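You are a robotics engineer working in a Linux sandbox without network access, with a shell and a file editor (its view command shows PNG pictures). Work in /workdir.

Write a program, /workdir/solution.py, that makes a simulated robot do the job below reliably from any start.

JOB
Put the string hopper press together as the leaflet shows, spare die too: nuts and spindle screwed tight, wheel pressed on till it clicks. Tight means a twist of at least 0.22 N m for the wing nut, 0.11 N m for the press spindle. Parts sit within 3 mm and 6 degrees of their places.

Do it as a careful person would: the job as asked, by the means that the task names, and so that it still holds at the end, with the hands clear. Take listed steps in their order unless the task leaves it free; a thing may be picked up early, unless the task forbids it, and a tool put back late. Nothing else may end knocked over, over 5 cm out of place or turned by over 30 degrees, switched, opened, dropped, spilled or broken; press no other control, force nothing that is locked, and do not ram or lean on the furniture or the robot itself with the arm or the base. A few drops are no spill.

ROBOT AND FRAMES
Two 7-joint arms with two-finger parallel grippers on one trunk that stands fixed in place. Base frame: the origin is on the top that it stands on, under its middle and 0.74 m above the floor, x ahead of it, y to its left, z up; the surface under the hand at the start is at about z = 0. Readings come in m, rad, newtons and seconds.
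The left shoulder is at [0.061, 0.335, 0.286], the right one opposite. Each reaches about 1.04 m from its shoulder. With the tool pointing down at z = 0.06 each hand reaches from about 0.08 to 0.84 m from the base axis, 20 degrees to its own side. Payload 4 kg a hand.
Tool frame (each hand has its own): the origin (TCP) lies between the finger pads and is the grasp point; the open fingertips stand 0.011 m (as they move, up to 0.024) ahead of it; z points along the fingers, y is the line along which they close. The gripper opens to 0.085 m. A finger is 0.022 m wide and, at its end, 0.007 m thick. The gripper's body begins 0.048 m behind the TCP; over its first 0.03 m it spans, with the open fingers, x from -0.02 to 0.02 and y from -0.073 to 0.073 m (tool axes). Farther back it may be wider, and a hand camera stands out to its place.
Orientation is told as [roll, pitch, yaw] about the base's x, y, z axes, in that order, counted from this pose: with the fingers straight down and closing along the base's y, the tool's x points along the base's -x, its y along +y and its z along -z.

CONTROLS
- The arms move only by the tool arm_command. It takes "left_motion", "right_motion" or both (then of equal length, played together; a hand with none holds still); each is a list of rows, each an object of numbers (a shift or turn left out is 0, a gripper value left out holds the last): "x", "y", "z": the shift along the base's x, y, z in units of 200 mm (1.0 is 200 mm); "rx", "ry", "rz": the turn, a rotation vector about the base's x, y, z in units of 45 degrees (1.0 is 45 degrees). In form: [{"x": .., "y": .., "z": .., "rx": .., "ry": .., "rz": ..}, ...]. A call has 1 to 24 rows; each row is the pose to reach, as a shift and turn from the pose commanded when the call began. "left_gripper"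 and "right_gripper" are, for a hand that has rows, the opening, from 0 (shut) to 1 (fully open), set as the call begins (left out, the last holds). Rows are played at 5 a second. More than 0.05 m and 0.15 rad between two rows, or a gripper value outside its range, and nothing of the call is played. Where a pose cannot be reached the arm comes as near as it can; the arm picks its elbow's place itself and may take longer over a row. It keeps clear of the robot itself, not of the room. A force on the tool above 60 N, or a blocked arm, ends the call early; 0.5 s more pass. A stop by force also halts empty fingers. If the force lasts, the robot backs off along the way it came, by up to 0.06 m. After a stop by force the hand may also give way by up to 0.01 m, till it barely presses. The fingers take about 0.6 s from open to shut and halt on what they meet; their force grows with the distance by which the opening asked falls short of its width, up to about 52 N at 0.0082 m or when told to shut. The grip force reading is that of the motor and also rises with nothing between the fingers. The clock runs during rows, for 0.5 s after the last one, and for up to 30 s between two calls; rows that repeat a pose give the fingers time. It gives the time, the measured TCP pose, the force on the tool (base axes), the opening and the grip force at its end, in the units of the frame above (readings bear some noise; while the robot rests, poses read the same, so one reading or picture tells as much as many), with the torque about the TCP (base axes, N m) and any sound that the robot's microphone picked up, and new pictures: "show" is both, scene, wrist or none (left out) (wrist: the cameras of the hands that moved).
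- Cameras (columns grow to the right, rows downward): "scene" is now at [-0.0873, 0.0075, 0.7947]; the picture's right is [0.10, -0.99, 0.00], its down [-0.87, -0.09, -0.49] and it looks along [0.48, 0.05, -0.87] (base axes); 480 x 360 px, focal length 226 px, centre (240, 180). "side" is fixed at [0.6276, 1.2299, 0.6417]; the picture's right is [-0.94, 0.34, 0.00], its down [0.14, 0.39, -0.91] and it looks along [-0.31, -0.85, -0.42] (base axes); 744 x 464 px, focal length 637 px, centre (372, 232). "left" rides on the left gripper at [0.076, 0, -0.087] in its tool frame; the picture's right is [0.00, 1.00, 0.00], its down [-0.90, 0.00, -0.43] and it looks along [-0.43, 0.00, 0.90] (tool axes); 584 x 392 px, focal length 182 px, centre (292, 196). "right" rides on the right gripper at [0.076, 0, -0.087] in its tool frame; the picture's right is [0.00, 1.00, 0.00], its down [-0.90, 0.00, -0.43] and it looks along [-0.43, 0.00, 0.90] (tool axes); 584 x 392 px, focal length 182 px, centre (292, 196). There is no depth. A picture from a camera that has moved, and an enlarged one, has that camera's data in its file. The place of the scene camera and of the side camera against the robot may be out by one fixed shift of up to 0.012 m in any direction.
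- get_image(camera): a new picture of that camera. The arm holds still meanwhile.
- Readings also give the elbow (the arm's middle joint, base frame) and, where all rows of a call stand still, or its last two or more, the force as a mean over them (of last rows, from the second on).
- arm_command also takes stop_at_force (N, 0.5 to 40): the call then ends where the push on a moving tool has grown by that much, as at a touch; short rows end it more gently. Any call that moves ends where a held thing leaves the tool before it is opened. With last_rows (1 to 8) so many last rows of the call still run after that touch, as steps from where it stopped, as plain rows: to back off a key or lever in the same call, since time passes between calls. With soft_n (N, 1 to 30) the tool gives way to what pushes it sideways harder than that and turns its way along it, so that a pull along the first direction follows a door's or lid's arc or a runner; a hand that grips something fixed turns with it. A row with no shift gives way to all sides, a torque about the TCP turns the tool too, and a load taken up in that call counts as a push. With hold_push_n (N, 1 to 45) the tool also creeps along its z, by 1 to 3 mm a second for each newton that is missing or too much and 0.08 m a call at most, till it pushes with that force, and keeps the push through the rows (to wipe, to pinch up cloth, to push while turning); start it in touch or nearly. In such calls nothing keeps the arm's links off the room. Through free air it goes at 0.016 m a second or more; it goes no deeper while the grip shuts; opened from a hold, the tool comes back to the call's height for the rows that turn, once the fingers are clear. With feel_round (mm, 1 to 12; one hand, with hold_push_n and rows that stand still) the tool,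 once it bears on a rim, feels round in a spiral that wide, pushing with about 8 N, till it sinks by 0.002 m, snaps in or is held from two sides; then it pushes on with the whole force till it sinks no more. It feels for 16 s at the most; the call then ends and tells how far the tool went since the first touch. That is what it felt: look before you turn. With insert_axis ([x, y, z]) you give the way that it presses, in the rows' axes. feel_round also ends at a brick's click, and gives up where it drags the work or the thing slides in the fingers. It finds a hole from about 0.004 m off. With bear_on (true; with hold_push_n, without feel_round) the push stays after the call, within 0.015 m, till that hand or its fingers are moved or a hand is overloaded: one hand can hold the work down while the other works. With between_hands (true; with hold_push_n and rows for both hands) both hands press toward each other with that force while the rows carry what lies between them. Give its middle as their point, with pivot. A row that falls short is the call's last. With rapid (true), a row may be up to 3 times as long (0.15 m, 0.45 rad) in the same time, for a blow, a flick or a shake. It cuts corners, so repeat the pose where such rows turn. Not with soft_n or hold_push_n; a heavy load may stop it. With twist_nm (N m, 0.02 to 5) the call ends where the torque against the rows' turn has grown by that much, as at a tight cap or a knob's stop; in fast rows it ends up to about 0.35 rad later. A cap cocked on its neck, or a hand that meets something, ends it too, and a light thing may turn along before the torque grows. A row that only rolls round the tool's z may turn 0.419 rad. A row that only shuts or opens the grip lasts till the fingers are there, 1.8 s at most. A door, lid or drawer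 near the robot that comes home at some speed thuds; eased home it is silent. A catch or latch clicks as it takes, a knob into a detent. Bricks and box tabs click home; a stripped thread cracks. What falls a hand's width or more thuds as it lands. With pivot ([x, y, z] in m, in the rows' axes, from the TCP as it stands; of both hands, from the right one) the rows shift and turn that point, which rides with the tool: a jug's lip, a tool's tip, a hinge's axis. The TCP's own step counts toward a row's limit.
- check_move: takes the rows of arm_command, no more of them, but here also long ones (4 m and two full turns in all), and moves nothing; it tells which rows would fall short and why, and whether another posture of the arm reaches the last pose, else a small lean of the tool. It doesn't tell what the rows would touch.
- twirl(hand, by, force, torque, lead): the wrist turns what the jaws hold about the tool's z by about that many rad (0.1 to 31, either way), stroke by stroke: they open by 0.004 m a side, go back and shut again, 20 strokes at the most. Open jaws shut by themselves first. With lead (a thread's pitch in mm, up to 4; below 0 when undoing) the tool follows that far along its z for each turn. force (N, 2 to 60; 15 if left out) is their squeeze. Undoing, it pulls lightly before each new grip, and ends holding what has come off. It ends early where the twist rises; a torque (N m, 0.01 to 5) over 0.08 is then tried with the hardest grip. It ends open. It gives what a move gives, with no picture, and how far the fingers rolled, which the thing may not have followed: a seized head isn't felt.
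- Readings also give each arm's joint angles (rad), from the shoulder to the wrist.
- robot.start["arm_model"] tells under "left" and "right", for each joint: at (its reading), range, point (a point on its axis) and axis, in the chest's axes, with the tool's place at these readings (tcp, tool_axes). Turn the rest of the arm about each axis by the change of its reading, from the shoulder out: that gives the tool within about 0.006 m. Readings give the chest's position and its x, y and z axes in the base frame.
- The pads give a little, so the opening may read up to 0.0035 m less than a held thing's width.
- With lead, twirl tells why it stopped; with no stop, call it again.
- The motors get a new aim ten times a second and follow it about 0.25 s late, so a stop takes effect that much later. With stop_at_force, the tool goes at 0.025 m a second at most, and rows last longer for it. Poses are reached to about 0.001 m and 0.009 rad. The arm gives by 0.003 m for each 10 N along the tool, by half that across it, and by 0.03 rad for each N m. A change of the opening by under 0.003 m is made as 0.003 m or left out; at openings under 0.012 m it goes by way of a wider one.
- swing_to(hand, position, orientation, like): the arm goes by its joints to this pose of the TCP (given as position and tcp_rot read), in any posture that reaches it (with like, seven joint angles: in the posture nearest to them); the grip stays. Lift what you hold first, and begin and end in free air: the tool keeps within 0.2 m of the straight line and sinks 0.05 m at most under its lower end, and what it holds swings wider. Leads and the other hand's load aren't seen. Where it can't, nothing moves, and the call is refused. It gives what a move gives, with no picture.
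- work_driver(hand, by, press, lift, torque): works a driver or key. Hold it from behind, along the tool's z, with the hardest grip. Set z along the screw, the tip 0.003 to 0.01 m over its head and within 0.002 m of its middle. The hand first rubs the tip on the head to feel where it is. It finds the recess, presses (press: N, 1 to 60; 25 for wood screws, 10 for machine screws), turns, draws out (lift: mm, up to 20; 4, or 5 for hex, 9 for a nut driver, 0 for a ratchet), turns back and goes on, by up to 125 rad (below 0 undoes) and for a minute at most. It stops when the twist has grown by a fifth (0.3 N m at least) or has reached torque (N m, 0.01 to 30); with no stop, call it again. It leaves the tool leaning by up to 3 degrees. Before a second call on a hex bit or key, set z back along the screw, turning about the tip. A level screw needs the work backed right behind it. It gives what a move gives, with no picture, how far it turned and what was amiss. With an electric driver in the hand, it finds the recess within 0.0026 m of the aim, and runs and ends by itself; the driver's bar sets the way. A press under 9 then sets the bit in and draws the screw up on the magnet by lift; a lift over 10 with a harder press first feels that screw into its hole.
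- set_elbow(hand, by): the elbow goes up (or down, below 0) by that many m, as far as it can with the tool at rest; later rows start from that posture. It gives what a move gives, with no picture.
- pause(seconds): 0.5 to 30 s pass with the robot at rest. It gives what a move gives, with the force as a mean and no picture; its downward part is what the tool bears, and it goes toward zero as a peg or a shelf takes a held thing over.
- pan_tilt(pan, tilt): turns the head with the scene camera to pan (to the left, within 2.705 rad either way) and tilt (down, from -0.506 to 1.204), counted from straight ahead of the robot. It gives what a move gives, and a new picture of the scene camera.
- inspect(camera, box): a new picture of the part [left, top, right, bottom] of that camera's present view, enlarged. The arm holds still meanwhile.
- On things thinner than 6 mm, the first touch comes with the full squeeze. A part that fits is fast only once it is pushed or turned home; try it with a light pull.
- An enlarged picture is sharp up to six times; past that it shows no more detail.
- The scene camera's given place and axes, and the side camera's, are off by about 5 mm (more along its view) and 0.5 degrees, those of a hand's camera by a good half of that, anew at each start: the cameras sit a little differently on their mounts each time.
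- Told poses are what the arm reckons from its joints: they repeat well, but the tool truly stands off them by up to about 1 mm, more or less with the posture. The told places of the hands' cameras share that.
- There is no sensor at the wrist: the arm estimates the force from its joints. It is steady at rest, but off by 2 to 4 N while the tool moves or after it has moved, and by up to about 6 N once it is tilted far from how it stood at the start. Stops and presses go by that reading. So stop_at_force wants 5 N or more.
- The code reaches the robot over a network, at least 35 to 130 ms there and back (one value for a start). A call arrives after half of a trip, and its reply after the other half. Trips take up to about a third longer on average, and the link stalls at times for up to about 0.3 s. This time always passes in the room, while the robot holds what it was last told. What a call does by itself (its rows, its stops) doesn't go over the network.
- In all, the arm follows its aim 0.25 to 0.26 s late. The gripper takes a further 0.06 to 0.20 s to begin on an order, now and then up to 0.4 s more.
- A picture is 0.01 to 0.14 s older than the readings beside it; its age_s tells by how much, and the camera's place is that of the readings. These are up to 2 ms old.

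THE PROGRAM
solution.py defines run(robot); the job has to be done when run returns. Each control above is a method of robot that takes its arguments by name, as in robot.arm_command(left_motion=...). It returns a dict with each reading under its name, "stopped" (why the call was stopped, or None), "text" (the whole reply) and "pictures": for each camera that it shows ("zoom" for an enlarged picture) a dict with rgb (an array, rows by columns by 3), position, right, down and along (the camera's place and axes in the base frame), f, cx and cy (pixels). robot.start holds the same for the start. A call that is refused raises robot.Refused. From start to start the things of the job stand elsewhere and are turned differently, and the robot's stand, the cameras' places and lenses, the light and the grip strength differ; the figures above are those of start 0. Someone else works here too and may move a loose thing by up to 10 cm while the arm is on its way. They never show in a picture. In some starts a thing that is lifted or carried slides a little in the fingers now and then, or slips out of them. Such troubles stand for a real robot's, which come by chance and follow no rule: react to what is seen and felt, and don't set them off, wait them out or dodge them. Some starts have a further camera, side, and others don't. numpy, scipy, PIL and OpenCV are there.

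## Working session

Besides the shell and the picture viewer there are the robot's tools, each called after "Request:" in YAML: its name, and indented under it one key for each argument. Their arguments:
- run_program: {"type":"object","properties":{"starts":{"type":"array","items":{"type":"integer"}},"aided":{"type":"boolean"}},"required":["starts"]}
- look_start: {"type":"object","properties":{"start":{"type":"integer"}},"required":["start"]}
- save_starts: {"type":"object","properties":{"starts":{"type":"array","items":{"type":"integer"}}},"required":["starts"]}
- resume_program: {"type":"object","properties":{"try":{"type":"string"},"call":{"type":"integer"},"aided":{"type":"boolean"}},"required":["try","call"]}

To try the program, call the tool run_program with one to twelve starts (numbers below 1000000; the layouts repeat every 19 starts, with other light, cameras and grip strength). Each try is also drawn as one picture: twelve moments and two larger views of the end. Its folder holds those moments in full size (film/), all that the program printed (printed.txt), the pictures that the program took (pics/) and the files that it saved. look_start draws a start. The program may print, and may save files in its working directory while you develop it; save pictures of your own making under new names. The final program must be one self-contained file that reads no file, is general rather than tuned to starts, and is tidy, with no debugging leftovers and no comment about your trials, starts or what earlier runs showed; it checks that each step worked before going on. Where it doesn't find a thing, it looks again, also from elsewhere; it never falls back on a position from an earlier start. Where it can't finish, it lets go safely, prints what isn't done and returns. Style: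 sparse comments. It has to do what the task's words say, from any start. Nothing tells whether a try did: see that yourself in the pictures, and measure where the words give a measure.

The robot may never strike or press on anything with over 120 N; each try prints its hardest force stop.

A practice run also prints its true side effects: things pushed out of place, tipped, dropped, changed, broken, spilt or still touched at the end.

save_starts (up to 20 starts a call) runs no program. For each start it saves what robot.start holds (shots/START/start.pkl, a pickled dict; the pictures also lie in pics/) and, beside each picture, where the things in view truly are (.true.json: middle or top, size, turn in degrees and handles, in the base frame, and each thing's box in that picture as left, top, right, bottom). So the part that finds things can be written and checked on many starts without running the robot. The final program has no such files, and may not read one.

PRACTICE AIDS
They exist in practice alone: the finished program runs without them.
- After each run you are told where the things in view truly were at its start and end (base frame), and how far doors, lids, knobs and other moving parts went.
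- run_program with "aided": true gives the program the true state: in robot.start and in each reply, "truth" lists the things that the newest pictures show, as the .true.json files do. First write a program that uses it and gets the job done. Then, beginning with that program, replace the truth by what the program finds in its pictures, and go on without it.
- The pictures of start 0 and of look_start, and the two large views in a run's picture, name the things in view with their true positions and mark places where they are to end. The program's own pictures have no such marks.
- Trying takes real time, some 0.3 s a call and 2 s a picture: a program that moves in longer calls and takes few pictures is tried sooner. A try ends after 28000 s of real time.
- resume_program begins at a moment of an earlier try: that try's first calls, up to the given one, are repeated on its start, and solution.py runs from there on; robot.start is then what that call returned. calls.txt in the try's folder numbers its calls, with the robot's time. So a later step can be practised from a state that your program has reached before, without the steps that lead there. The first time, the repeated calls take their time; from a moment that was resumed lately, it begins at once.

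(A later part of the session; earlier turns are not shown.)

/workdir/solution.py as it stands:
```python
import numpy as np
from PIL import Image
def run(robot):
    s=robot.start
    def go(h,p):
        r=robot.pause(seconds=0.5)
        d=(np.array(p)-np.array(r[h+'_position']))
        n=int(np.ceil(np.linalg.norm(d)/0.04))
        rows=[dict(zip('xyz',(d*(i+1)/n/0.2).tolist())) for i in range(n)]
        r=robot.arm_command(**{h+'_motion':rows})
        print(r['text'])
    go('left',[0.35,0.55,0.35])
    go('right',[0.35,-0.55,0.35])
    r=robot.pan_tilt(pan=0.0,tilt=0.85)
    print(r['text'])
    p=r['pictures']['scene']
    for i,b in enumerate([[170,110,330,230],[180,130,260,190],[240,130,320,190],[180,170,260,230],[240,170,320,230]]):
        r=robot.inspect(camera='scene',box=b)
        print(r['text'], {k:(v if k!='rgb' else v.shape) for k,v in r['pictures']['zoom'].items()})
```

View /workdir/runs/003_start0/film.png

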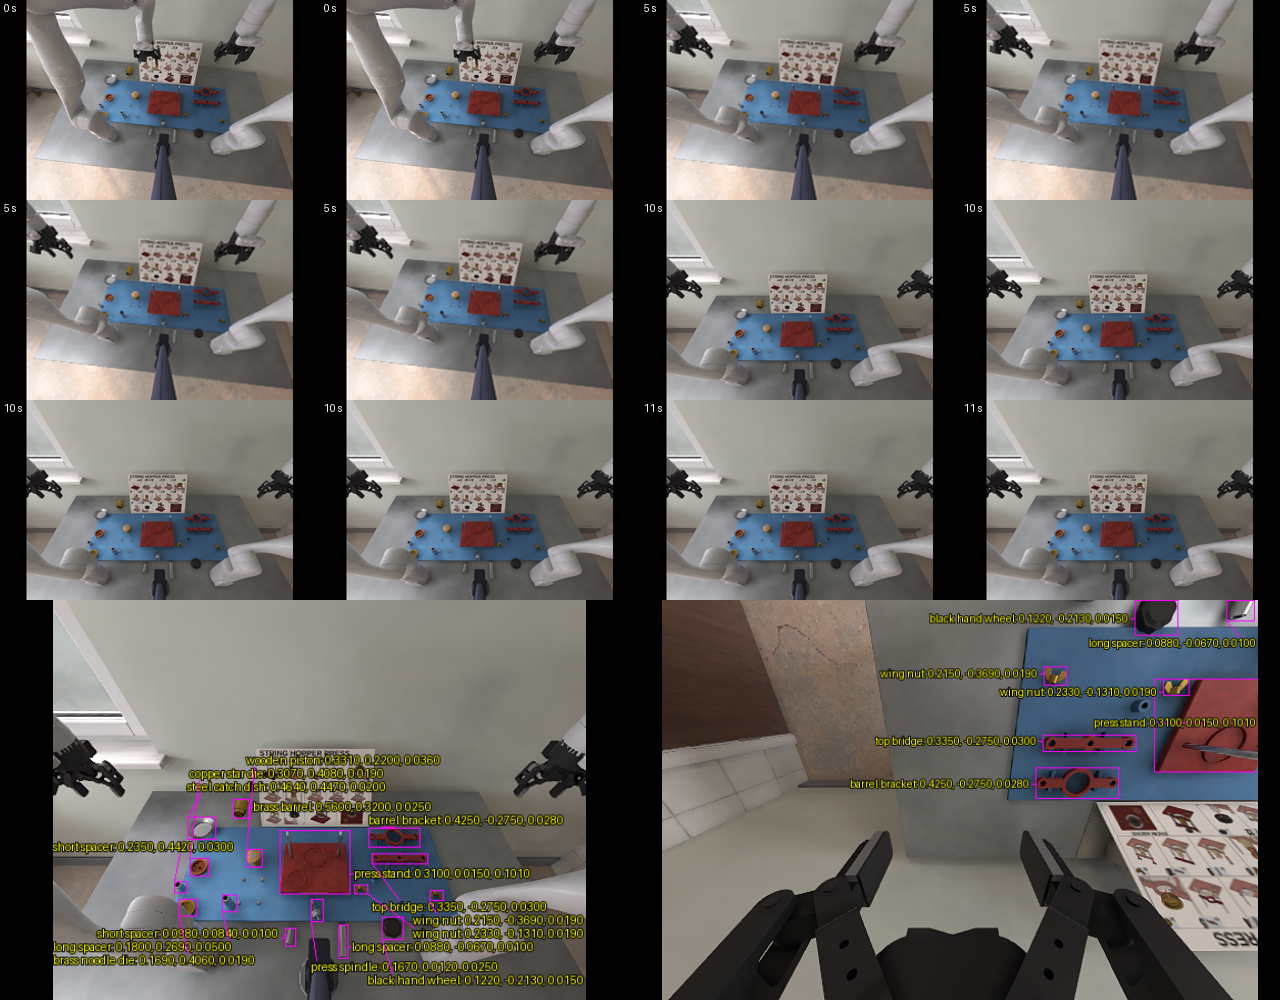

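```bash
cd /workdir; python3 - <<'E'
from PIL import Image
im=Image.new('RGB',(1440,1080))
for i,n in enumerate([8,9,10,11]):
    im.paste(Image.open(f'runs/003_start0/pics/{n:03d}_zoom.png').resize((720,540),Image.LANCZOS),((i%2)*720,(i//2)*540))
im.save('pics/leaf1.png')
E
```

```text
(no output)
```

View /workdir/pics/leaf1.png

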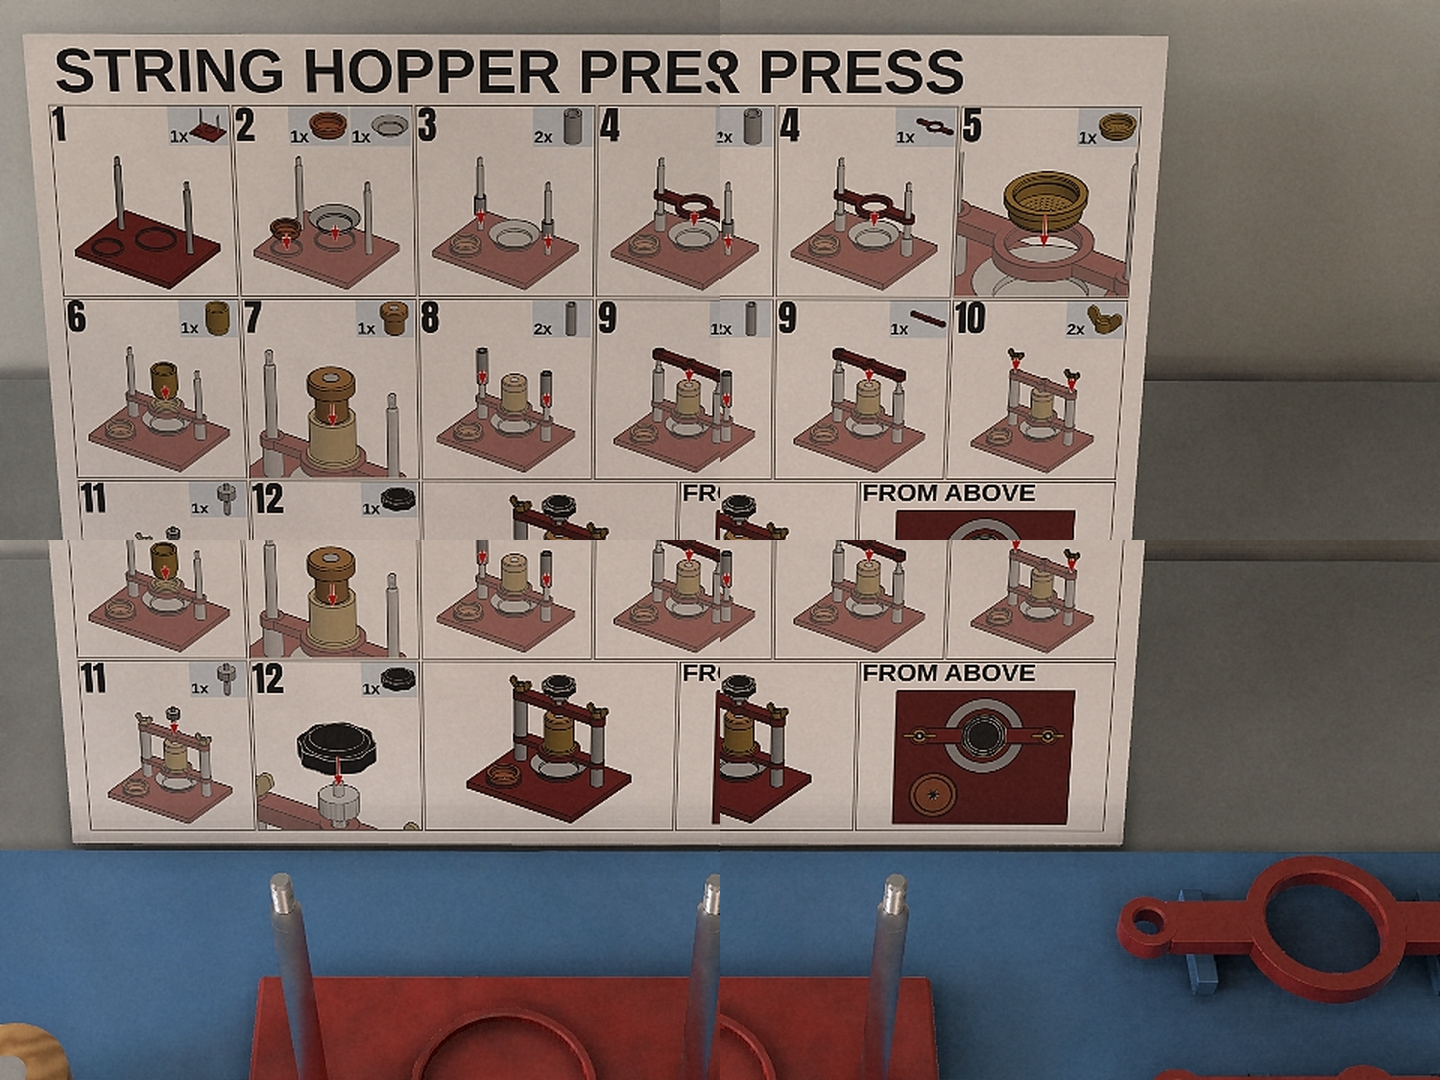

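```bash
cd /workdir; python3 - <<'E'
from PIL import Image
import pickle
im=Image.new('RGB',(4*420,5*240))
for s in range(19):
    d=pickle.load(open(f'shots/{s}/start.pkl','rb'))
    a=Image.fromarray(d['pictures']['scene']['rgb']).crop((100,90,380,250)).resize((420,240),Image.LANCZOS)
    im.paste(a,((s%4)*420,(s//4)*240))
im.save('pics/all_scene.png')
E
pip list 2>/dev/null | head -60; which gcc g++ cc
```

```text
which: no gcc in (/usr/local/sbin:/usr/local/bin:/usr/sbin:/usr/bin:/sbin:/bin)
which: no g++ in (/usr/local/sbin:/usr/local/bin:/usr/sbin:/usr/bin:/sbin:/bin)
which: no cc in (/usr/local/sbin:/usr/local/bin:/usr/sbin:/usr/bin:/sbin:/bin)
```

View /workdir/pics/all_scene.png

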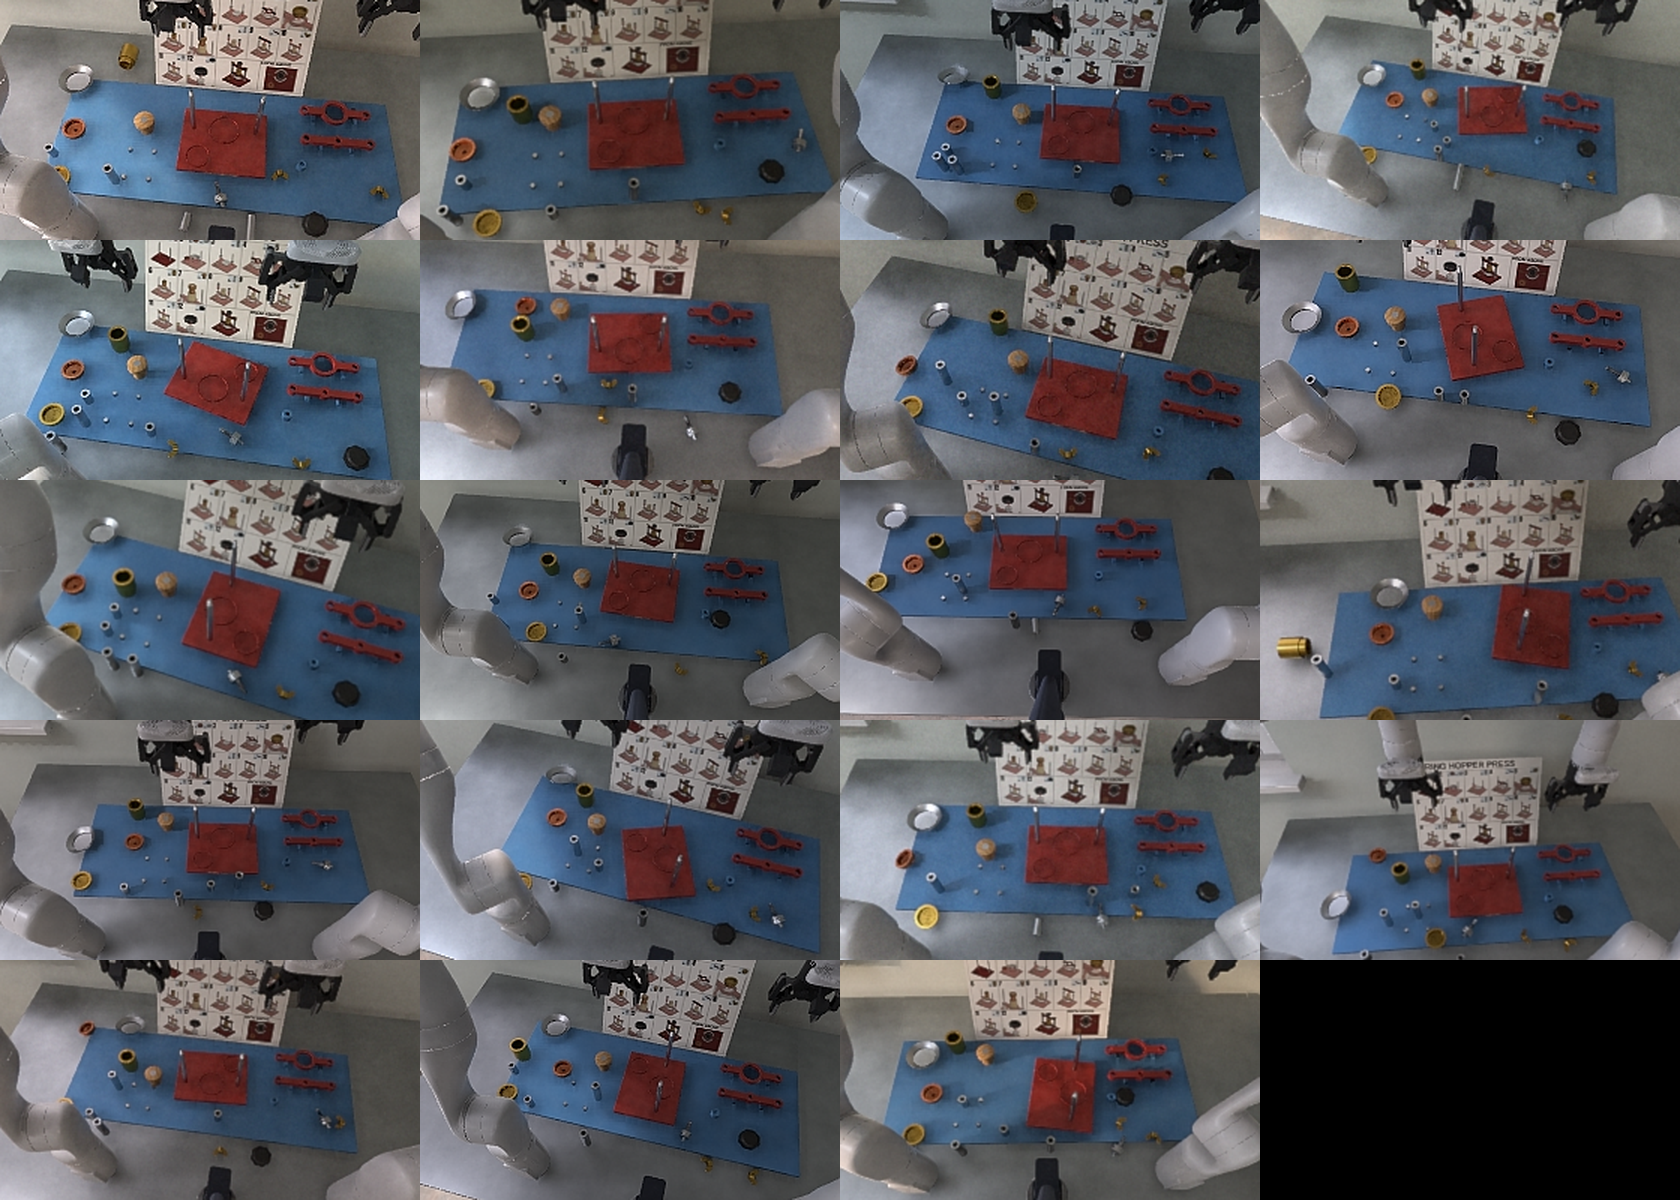

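```bash
mkdir -p /workdir/dev; cd /workdir; cat > dev/lib0.py <<'E'
import numpy as np, json, pickle
from PIL import Image
from scipy.spatial.transform import Rotation as Rot
np.set_printoptions(precision=4,suppress=True)
R0=np.diag([-1.,1,-1])
def rv(v): return Rot.from_rotvec(v).as_matrix()
def Rz(a): return rv([0,0,a])
def Ry(a): return rv([0,a,0])
def Rx(a): return rv([a,0,0])
class Bot:
    def __init__(s,robot): s.r=robot; s.last=robot.start
    def call(s,name,**k):
        r=getattr(s.r,name)(**k)
        if 'left_position' in r: s.last=r
        return r
    def pose(s,h):
        return np.array(s.last[h+'_position']), Rot.from_euler('xyz',s.last[h+'_tcp_rot']).as_matrix()@R0
    def go(s,h,p,R=None,step=0.04,**k):
        for it in range(6):
            p0,Rc=s.pose(h)
            d=np.array(p)-p0; w=np.zeros(3) if R is None else Rot.from_matrix(R@Rc.T).as_rotvec()
            n=max(1,int(np.ceil(max(np.linalg.norm(d)/step,np.linalg.norm(w)/0.14))))
            m=min(n,24)
            rows=[dict(zip(['x','y','z','rx','ry','rz'],np.r_[d/0.2,w/(np.pi/4)]*(i+1)/n)) for i in range(m)]
            rows=[{a:float(b) for a,b in r.items()} for r in rows]
            r=s.call('arm_command',**{h+'_motion':rows},**k)
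            if r['stopped']: print('STOP',r['stopped'])
            if m==n: break
        return r
    def cam(s,h):
        p,R=s.pose(h)
        return dict(position=p+R@[0.076,0,-0.087],right=R@[0,1,0],down=R@[-0.903,0,-0.43],along=R@[-0.43,0,0.903],f=182.5,cx=292,cy=196)
    def zoom(s,h,P,size,name=None):
        c=s.cam(h); d=np.array(P)-c['position']; z=d@c['along']
        u=c['cx']+c['f']*(d@c['right'])/z; v=c['cy']+c['f']*(d@c['down'])/z
        hh=max(33,c['f']*size/z/2); ww=hh*584/392
        u=np.clip(u,ww,584-ww); v=np.clip(v,hh,392-hh)
        r=s.call('inspect',camera=h,box=[int(u-ww),int(v-hh),int(u+ww),int(v+hh)])
        z=r['pictures']['zoom']
        if name: pickle.dump(z,open(name+'.pkl','wb'))
        return z
    def view(s,h,P,dist,yaw,tilt):
        # optical axis 'tilt' from vertical, looking along heading yaw
        R=Rz(yaw)@Ry(-(tilt-0.4445))@R0
        a=R@[-0.43,0,0.903]
        return np.array(P)-a*dist-R@[0.076,0,-0.087],R
E
cat dev/lib0.py > solution.py; cat >> solution.py <<'E'
def run(robot):
    b=Bot(robot)
    b.go('right',[0.35,-0.5,0.35])
    b.go('left',[0.35,0.3,0.35])
    D=np.pi/180
    L=[('barrel',[0.56,0.32,0.025],0.08),('dish',[0.464,0.447,0.02],0.11),('star',[0.307,0.408,0.019],0.07),('piston',[0.331,0.22,0.036],0.07),('short',[0.235,0.442,0.03],0.05),('noodle',[0.169,0.406,0.019],0.07),('long',[0.18,0.269,0.05],0.09)]
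    for n,P,sz in L:
        for j,(yaw,tilt) in enumerate([(0,0),(-40*D,55*D)]):
            if j and P[0]<0.25: yaw=-100*D
            p,R=b.view('left',P,0.24,yaw,tilt)
            b.go('left',[p[0],p[1],max(p[2],0.2)],R); b.go('left',p,R)
            print(n,j,p,b.pose('left')[0],b.last['left_joint angles'])
            b.zoom('left',P,sz,f'{n}{j}')
            b.go('left',[p[0],p[1],0.2])
    b.go('left',[0.35,0.5,0.35],R0)
    L=[('bracket',[0.425,-0.275,0.028],0.14),('bridge',[0.335,-0.275,0.03],0.14),('socket',[0.265,-0.195,0.02],0.05),('nutb',[0.215,-0.369,0.019],0.05),('nuta',[0.233,-0.131,0.019],0.05),('wheel',[0.122,-0.213,0.015],0.07),('spindle',[0.167,0.012,0.025],0.07)]
    for n,P,sz in L:
        for j,(yaw,tilt) in enumerate([(70*D if P[0]<0.2 else 0,0),(40*D,55*D)]):
            if j and P[0]<0.25: yaw=110*D
            p,R=b.view('right',P,0.24,yaw,tilt)
            b.go('right',[p[0],p[1],max(p[2],0.25)],R); b.go('right',p,R)
            print(n,j,p,b.pose('right')[0],b.last['right_joint angles'])
            b.zoom('right',P,sz,f'{n}{j}')
            b.go('right',[p[0],p[1],0.25])
E
```

```text
(no output)
```

Request:
run_program:
  starts: [0]

```text
start 0: the program ran to its end; ended at 139 s after 115 calls; force stops 0; side effects: none; picture: runs/004_start0/film.png
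truly, at the start (base frame, m): press stand middle [0.31, 0.015, 0.101], turned -90.0 degrees; steel catch dish middle [0.464, 0.447, 0.02], turned -99.0 degrees; short spacer middle [0.098, 0.084, 0.01], turned 82.0 degrees; long spacer middle [0.18, 0.269, 0.05], turned 3.0 degrees; short spacer middle [0.235, 0.442, 0.03], turned -13.0 degrees; long spacer middle [0.088, -0.067, 0.01], turned -91.0 degrees; barrel bracket middle [0.425, -0.275, 0.028], turned -90.0 degrees; brass noodle die middle [0.169, 0.406, 0.019], turned 12.0 degrees; copper star die middle [0.307, 0.408, 0.019], turned -132.0 degrees; brass barrel middle [0.56, 0.32, 0.025], turned -92.0 degrees; wooden piston middle [0.331, 0.22, 0.036], turned 171.0 degrees; top bridge middle [0.335, -0.275, 0.03], turned -90.0 degrees; wing nut middle [0.215, -0.369, 0.019], turned -102.0 degrees; wing nut middle [0.233, -0.131, 0.019], turned -81.0 degrees; press spindle middle [0.167, 0.012, 0.025], turned 21.0 degrees; black hand wheel middle [0.122, -0.213, 0.015], turned 163.0 degrees
truly, at the end (base frame, m): press stand middle [0.31, 0.015, 0.101], turned -90.0 degrees; steel catch dish middle [0.464, 0.447, 0.02], turned -99.0 degrees; short spacer middle [0.098, 0.084, 0.01], turned 82.0 degrees; long spacer middle [0.18, 0.269, 0.05], turned 3.0 degrees; short spacer middle [0.235, 0.442, 0.03], turned -13.0 degrees; long spacer middle [0.088, -0.067, 0.01], turned -91.0 degrees; barrel bracket middle [0.425, -0.275, 0.028], turned -90.0 degrees; brass noodle die middle [0.169, 0.406, 0.019], turned 12.0 degrees; copper star die middle [0.307, 0.408, 0.019], turned -132.0 degrees; brass barrel middle [0.56, 0.32, 0.025], turned -92.0 degrees; wooden piston middle [0.331, 0.22, 0.036],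 turned 171.0 degrees; top bridge middle [0.335, -0.275, 0.03], turned -90.0 degrees; wing nut middle [0.215, -0.369, 0.019], turned -102.0 degrees; wing nut middle [0.233, -0.131, 0.019], turned -81.0 degrees; press spindle middle [0.167, 0.012, 0.025], turned 21.0 degrees; black hand wheel middle [0.122, -0.213, 0.015], turned 163.0 degrees
, 2.307]
star 1 [0.2399 0.4643 0.1185] [0.2405 0.4639 0.1179] [-1.747, 1.878, -2.457, 2.456, 1.054, 1.834, 3.067]
piston 0 [0.3622 0.22   0.1648] [0.3616 0.2199 0.1644] [-0.469, 1.011, -1.377, 1.73, 0.625, 1.527, 2.065]
piston 1 [0.2639 0.2763 0.1355] [0.2773 0.2684 0.2002] [-1.227, 0.939, -2.295, 2.529, 0.96, 1.124, 2.182]
short 0 [0.2662 0.442  0.1588] [0.2661 0.4414 0.1589] [-1.152, 0.81, -1.332, 2.04, 0.665, 1.457, 2.588]
short 1 [0.2502 0.5283 0.1295] [0.258  0.4845 0.1986] [-1.375, 1.464, -2.258, 2.058, 0.853, 2.046, 3.056]
noodle 0 [0.2002 0.406  0.1478] [0.2    0.4057 0.1482] [-1.189, 1.096, -1.71, 2.267, 0.728, 1.593, 2.114]
noodle 1 [0.1842 0.4923 0.1185] [0.1899 0.4581 0.1992] [-1.435, 1.539, -2.478, 2.224, 0.648, 2.047, 3.058]
long 0 [0.2112 0.269  0.1788] [0.2107 0.2695 0.1791] [-0.771, 0.857, -1.609, 2.199, 0.494, 1.342, 1.957]
long 1 [0.1952 0.3553 0.1495] [0.1969 0.3467 0.1989] [-1.1, 1.614, -2.667, 2.368, 0.579, 1.841, 3.063]
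bracket 0 [ 0.4562 -0.275   0.1568] [ 0.4563 -0.2743  0.1555] [2.608, -1.096, 1.819, 1.48, 0.733, 1.7, 2.307]
bracket 1 [ 0.3579 -0.3313  0.1275] [ 0.3582 -0.3318  0.1527] [1.847, -1.442, 0.937, 2.531, 1.265, 1.391, 2.496]
bridge 0 [ 0.3662 -0.275   0.1588] [ 0.3661 -0.2748  0.1592] [2.468, -1.08, 1.651, 1.815, 0.716, 1.606, 2.093]
bridge 1 [ 0.2679 -0.3313  0.1295] [ 0.268  -0.331   0.2269] [1.471, -1.166, 0.581, 2.524, 0.763, 1.234, 2.669]
socket 0 [ 0.2962 -0.195   0.1488] [ 0.2954 -0.1953  0.148 ] [2.704, -0.757, 1.99, 1.99, 0.417, 1.22, 2.196]
socket 1 [ 0.1979 -0.2513  0.1195] [ 0.2193 -0.2384  0.2284] [0.894, -0.515, 0.286, 2.501, 0.14, 0.829, 2.981]
nutb 0 [ 0.2462 -0.369   0.1478] [ 0.2455 -0.3688  0.1476] [2.129, -0.628, 1.948, 2.211, 0.508, 1.22, 2.59]
nutb 1 [ 0.245  -0.4513  0.1185] [ 0.2454 -0.4196  0.2503] [1.859, -1.393, 0.7, 2.086, 0.604, 2.011, 3.06]
nuta 0 [ 0.2642 -0.131   0.1478] [ 0.2643 -0.132   0.1473] [2.841, -0.857, 1.855, 1.993, 0.476, 1.204, 1.911]
nuta 1 [ 0.263  -0.2133  0.1185] [ 0.2626 -0.2132  0.1181] [2.615, -1.943, 0.548, 2.438, 0.972, 1.974, 3.065]
wheel 0 [ 0.1327 -0.1837  0.1438] [ 0.1515 -0.1884  0.165 ] [3.065, -0.534, 1.648, 2.33, 0.487, 1.157, 2.684]
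wheel 1 [ 0.152  -0.2953  0.1145] [ 0.1357 -0.2008  0.2503] [2.608, -0.567, 0.986, 2.244, 0.349, 1.414, 2.723]
spindle 0 [0.1777 0.0413 0.1538] [ 0.1501 -0.1204  0.2495] [3.06, -0.37, 1.614, 2.032, 0.284, 1.368, 2.908]
spindle 1 [ 0.197  -0.0703  0.1245] [ 0.1984 -0.0702  0.1244] [3.058, -1.717, 0.808, 2.532, 1.278, 1.676, 2.602]
```

```bash
cd /workdir; d=$(ls -d runs/* | tail -1); ls $d; cat $d/printed.txt
```

```text
barrel0.pkl
barrel1.pkl
bracket0.pkl
bracket1.pkl
bridge0.pkl
bridge1.pkl
calls.txt
dish0.pkl
dish1.pkl
film
film.png
long0.pkl
long1.pkl
noodle0.pkl
noodle1.pkl
nuta0.pkl
nuta1.pkl
nutb0.pkl
nutb1.pkl
pics
piston0.pkl
piston1.pkl
printed.txt
short0.pkl
short1.pkl
socket0.pkl
socket1.pkl
solution.py
spindle0.pkl
spindle1.pkl
star0.pkl
star1.pkl
wheel0.pkl
wheel1.pkl
STOP stopped in row 8 (left hand): the arm was blocked (forearm on something outside); the commanded pose is now the measured one
STOP stopped in row 3 (left hand): the arm was blocked (forearm on something outside); the commanded pose is now the measured one
barrel 0 [0.5912 0.32   0.1538] [0.5459 0.318  0.2149] [-0.098, 0.806, -0.264, 1.037, 0.145, 1.7, 3.007]
STOP stopped in row 2 (left hand): the arm was blocked (forearm on something outside); the commanded pose is now the measured one
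barrel 1 [0.4929 0.3763 0.1245] [0.493  0.3753 0.1238] [-1.255, 1.199, -1.58, 2.117, 1.332, 0.881, 2.969]
dish 0 [0.4952 0.447  0.1488] [0.4947 0.4473 0.1485] [-0.677, 1.11, -1.169, 1.23, 0.819, 1.805, 2.733]
dish 1 [0.3969 0.5033 0.1195] [0.3966 0.5011 0.1734] [-1.264, 1.841, -2.562, 2.075, 1.353, 2.047, 3.06]
star 0 [0.3382 0.408  0.1478] [0.3375 0.4078 0.1472] [-0.96, 1.119, -1.51, 1.852, 0.81, 1.691, 2.307]
star 1 [0.2399 0.4643 0.1185] [0.2405 0.4639 0.1179] [-1.747, 1.878, -2.457, 2.456, 1.054, 1.834, 3.067]
piston 0 [0.3622 0.22   0.1648] [0.3616 0.2199 0.1644] [-0.469, 1.011, -1.377, 1.73, 0.625, 1.527, 2.065]
piston 1 [0.2639 0.2763 0.1355] [0.2773 0.2684 0.2002] [-1.227, 0.939, -2.295, 2.529, 0.96, 1.124, 2.182]
short 0 [0.2662 0.442  0.1588] [0.2661 0.4414 0.1589] [-1.152, 0.81, -1.332, 2.04, 0.665, 1.457, 2.588]
short 1 [0.2502 0.5283 0.1295] [0.258  0.4845 0.1986] [-1.375, 1.464, -2.258, 2.058, 0.853, 2.046, 3.056]
noodle 0 [0.2002 0.406  0.1478] [0.2    0.4057 0.1482] [-1.189, 1.096, -1.71, 2.267, 0.728, 1.593, 2.114]
noodle 1 [0.1842 0.4923 0.1185] [0.1899 0.4581 0.1992] [-1.435, 1.539, -2.478, 2.224, 0.648, 2.047, 3.058]
long 0 [0.2112 0.269  0.1788] [0.2107 0.2695 0.1791] [-0.771, 0.857, -1.609, 2.199, 0.494, 1.342, 1.957]
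long 1 [0.1952 0.3553 0.1495] [0.1969 0.3467 0.1989] [-1.1, 1.614, -2.667, 2.368, 0.579, 1.841, 3.063]
bracket 0 [ 0.4562 -0.275   0.1568] [ 0.4563 -0.2743  0.1555] [2.608, -1.096, 1.819, 1.48, 0.733, 1.7, 2.307]
bracket 1 [ 0.3579 -0.3313  0.1275] [ 0.3582 -0.3318  0.1527] [1.847, -1.442, 0.937, 2.531, 1.265, 1.391, 2.496]
bridge 0 [ 0.3662 -0.275   0.1588] [ 0.3661 -0.2748  0.1592] [2.468, -1.08, 1.651, 1.815, 0.716, 1.606, 2.093]
bridge 1 [ 0.2679 -0.3313  0.1295] [ 0.268  -0.331   0.2269] [1.471, -1.166, 0.581, 2.524, 0.763, 1.234, 2.669]
socket 0 [ 0.2962 -0.195   0.1488] [ 0.2954 -0.1953  0.148 ] [2.704, -0.757, 1.99, 1.99, 0.417, 1.22, 2.196]
socket 1 [ 0.1979 -0.2513  0.1195] [ 0.2193 -0.2384  0.2284] [0.894, -0.515, 0.286, 2.501, 0.14, 0.829, 2.981]
nutb 0 [ 0.2462 -0.369   0.1478] [ 0.2455 -0.3688  0.1476] [2.129, -0.628, 1.948, 2.211, 0.508, 1.22, 2.59]
nutb 1 [ 0.245  -0.4513  0.1185] [ 0.2454 -0.4196  0.2503] [1.859, -1.393, 0.7, 2.086, 0.604, 2.011, 3.06]
nuta 0 [ 0.2642 -0.131   0.1478] [ 0.2643 -0.132   0.1473] [2.841, -0.857, 1.855, 1.993, 0.476, 1.204, 1.911]
nuta 1 [ 0.263  -0.2133  0.1185] [ 0.2626 -0.2132  0.1181] [2.615, -1.943, 0.548, 2.438, 0.972, 1.974, 3.065]
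wheel 0 [ 0.1327 -0.1837  0.1438] [ 0.1515 -0.1884  0.165 ] [3.065, -0.534, 1.648, 2.33, 0.487, 1.157, 2.684]
wheel 1 [ 0.152  -0.2953  0.1145] [ 0.1357 -0.2008  0.2503] [2.608, -0.567, 0.986, 2.244, 0.349, 1.414, 2.723]
spindle 0 [0.1777 0.0413 0.1538] [ 0.1501 -0.1204  0.2495] [3.06, -0.37, 1.614, 2.032, 0.284, 1.368, 2.908]
spindle 1 [ 0.197  -0.0703  0.1245] [ 0.1984 -0.0702  0.1244] [3.058, -1.717, 0.808, 2.532, 1.278, 1.676, 2.602]
```

```bash
cd /workdir; cat > dev/sheet.py <<'E'
import sys,pickle
from PIL import Image,ImageDraw
def load(f):
    if f.endswith('.pkl'): return Image.fromarray(pickle.load(open(f,'rb'))['rgb'])
    return Image.open(f).convert('RGB')
out,cols,w=sys.argv[1],int(sys.argv[2]),int(sys.argv[3]); fs=sys.argv[4:]
ims=[load(f) for f in fs]
h=int(w*ims[0].height/ims[0].width)
S=Image.new('RGB',(cols*w,((len(fs)+cols-1)//cols)*h))
for i,(f,im) in enumerate(zip(fs,ims)):
    sc=min(w/im.width,h/im.height)
    a=im.resize((int(im.width*sc),int(im.height*sc)),Image.LANCZOS); ImageDraw.Draw(a).text((3,3),f.split('/')[-1],fill=(255,255,0))
    S.paste(a,((i%cols)*w,(i//cols)*h))
S.save(out)
E
d=runs/004_start0; python3 dev/sheet.py pics/a.png 3 584 $d/{barrel,dish,star,piston,short,noodle}{0,1}.pkl;  python3 dev/sheet.py pics/b.png 3 584 $d/{bracket,bridge,socket,nuta,wheel,spindle}{0,1}.pkl
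```

```text
(no output)
```

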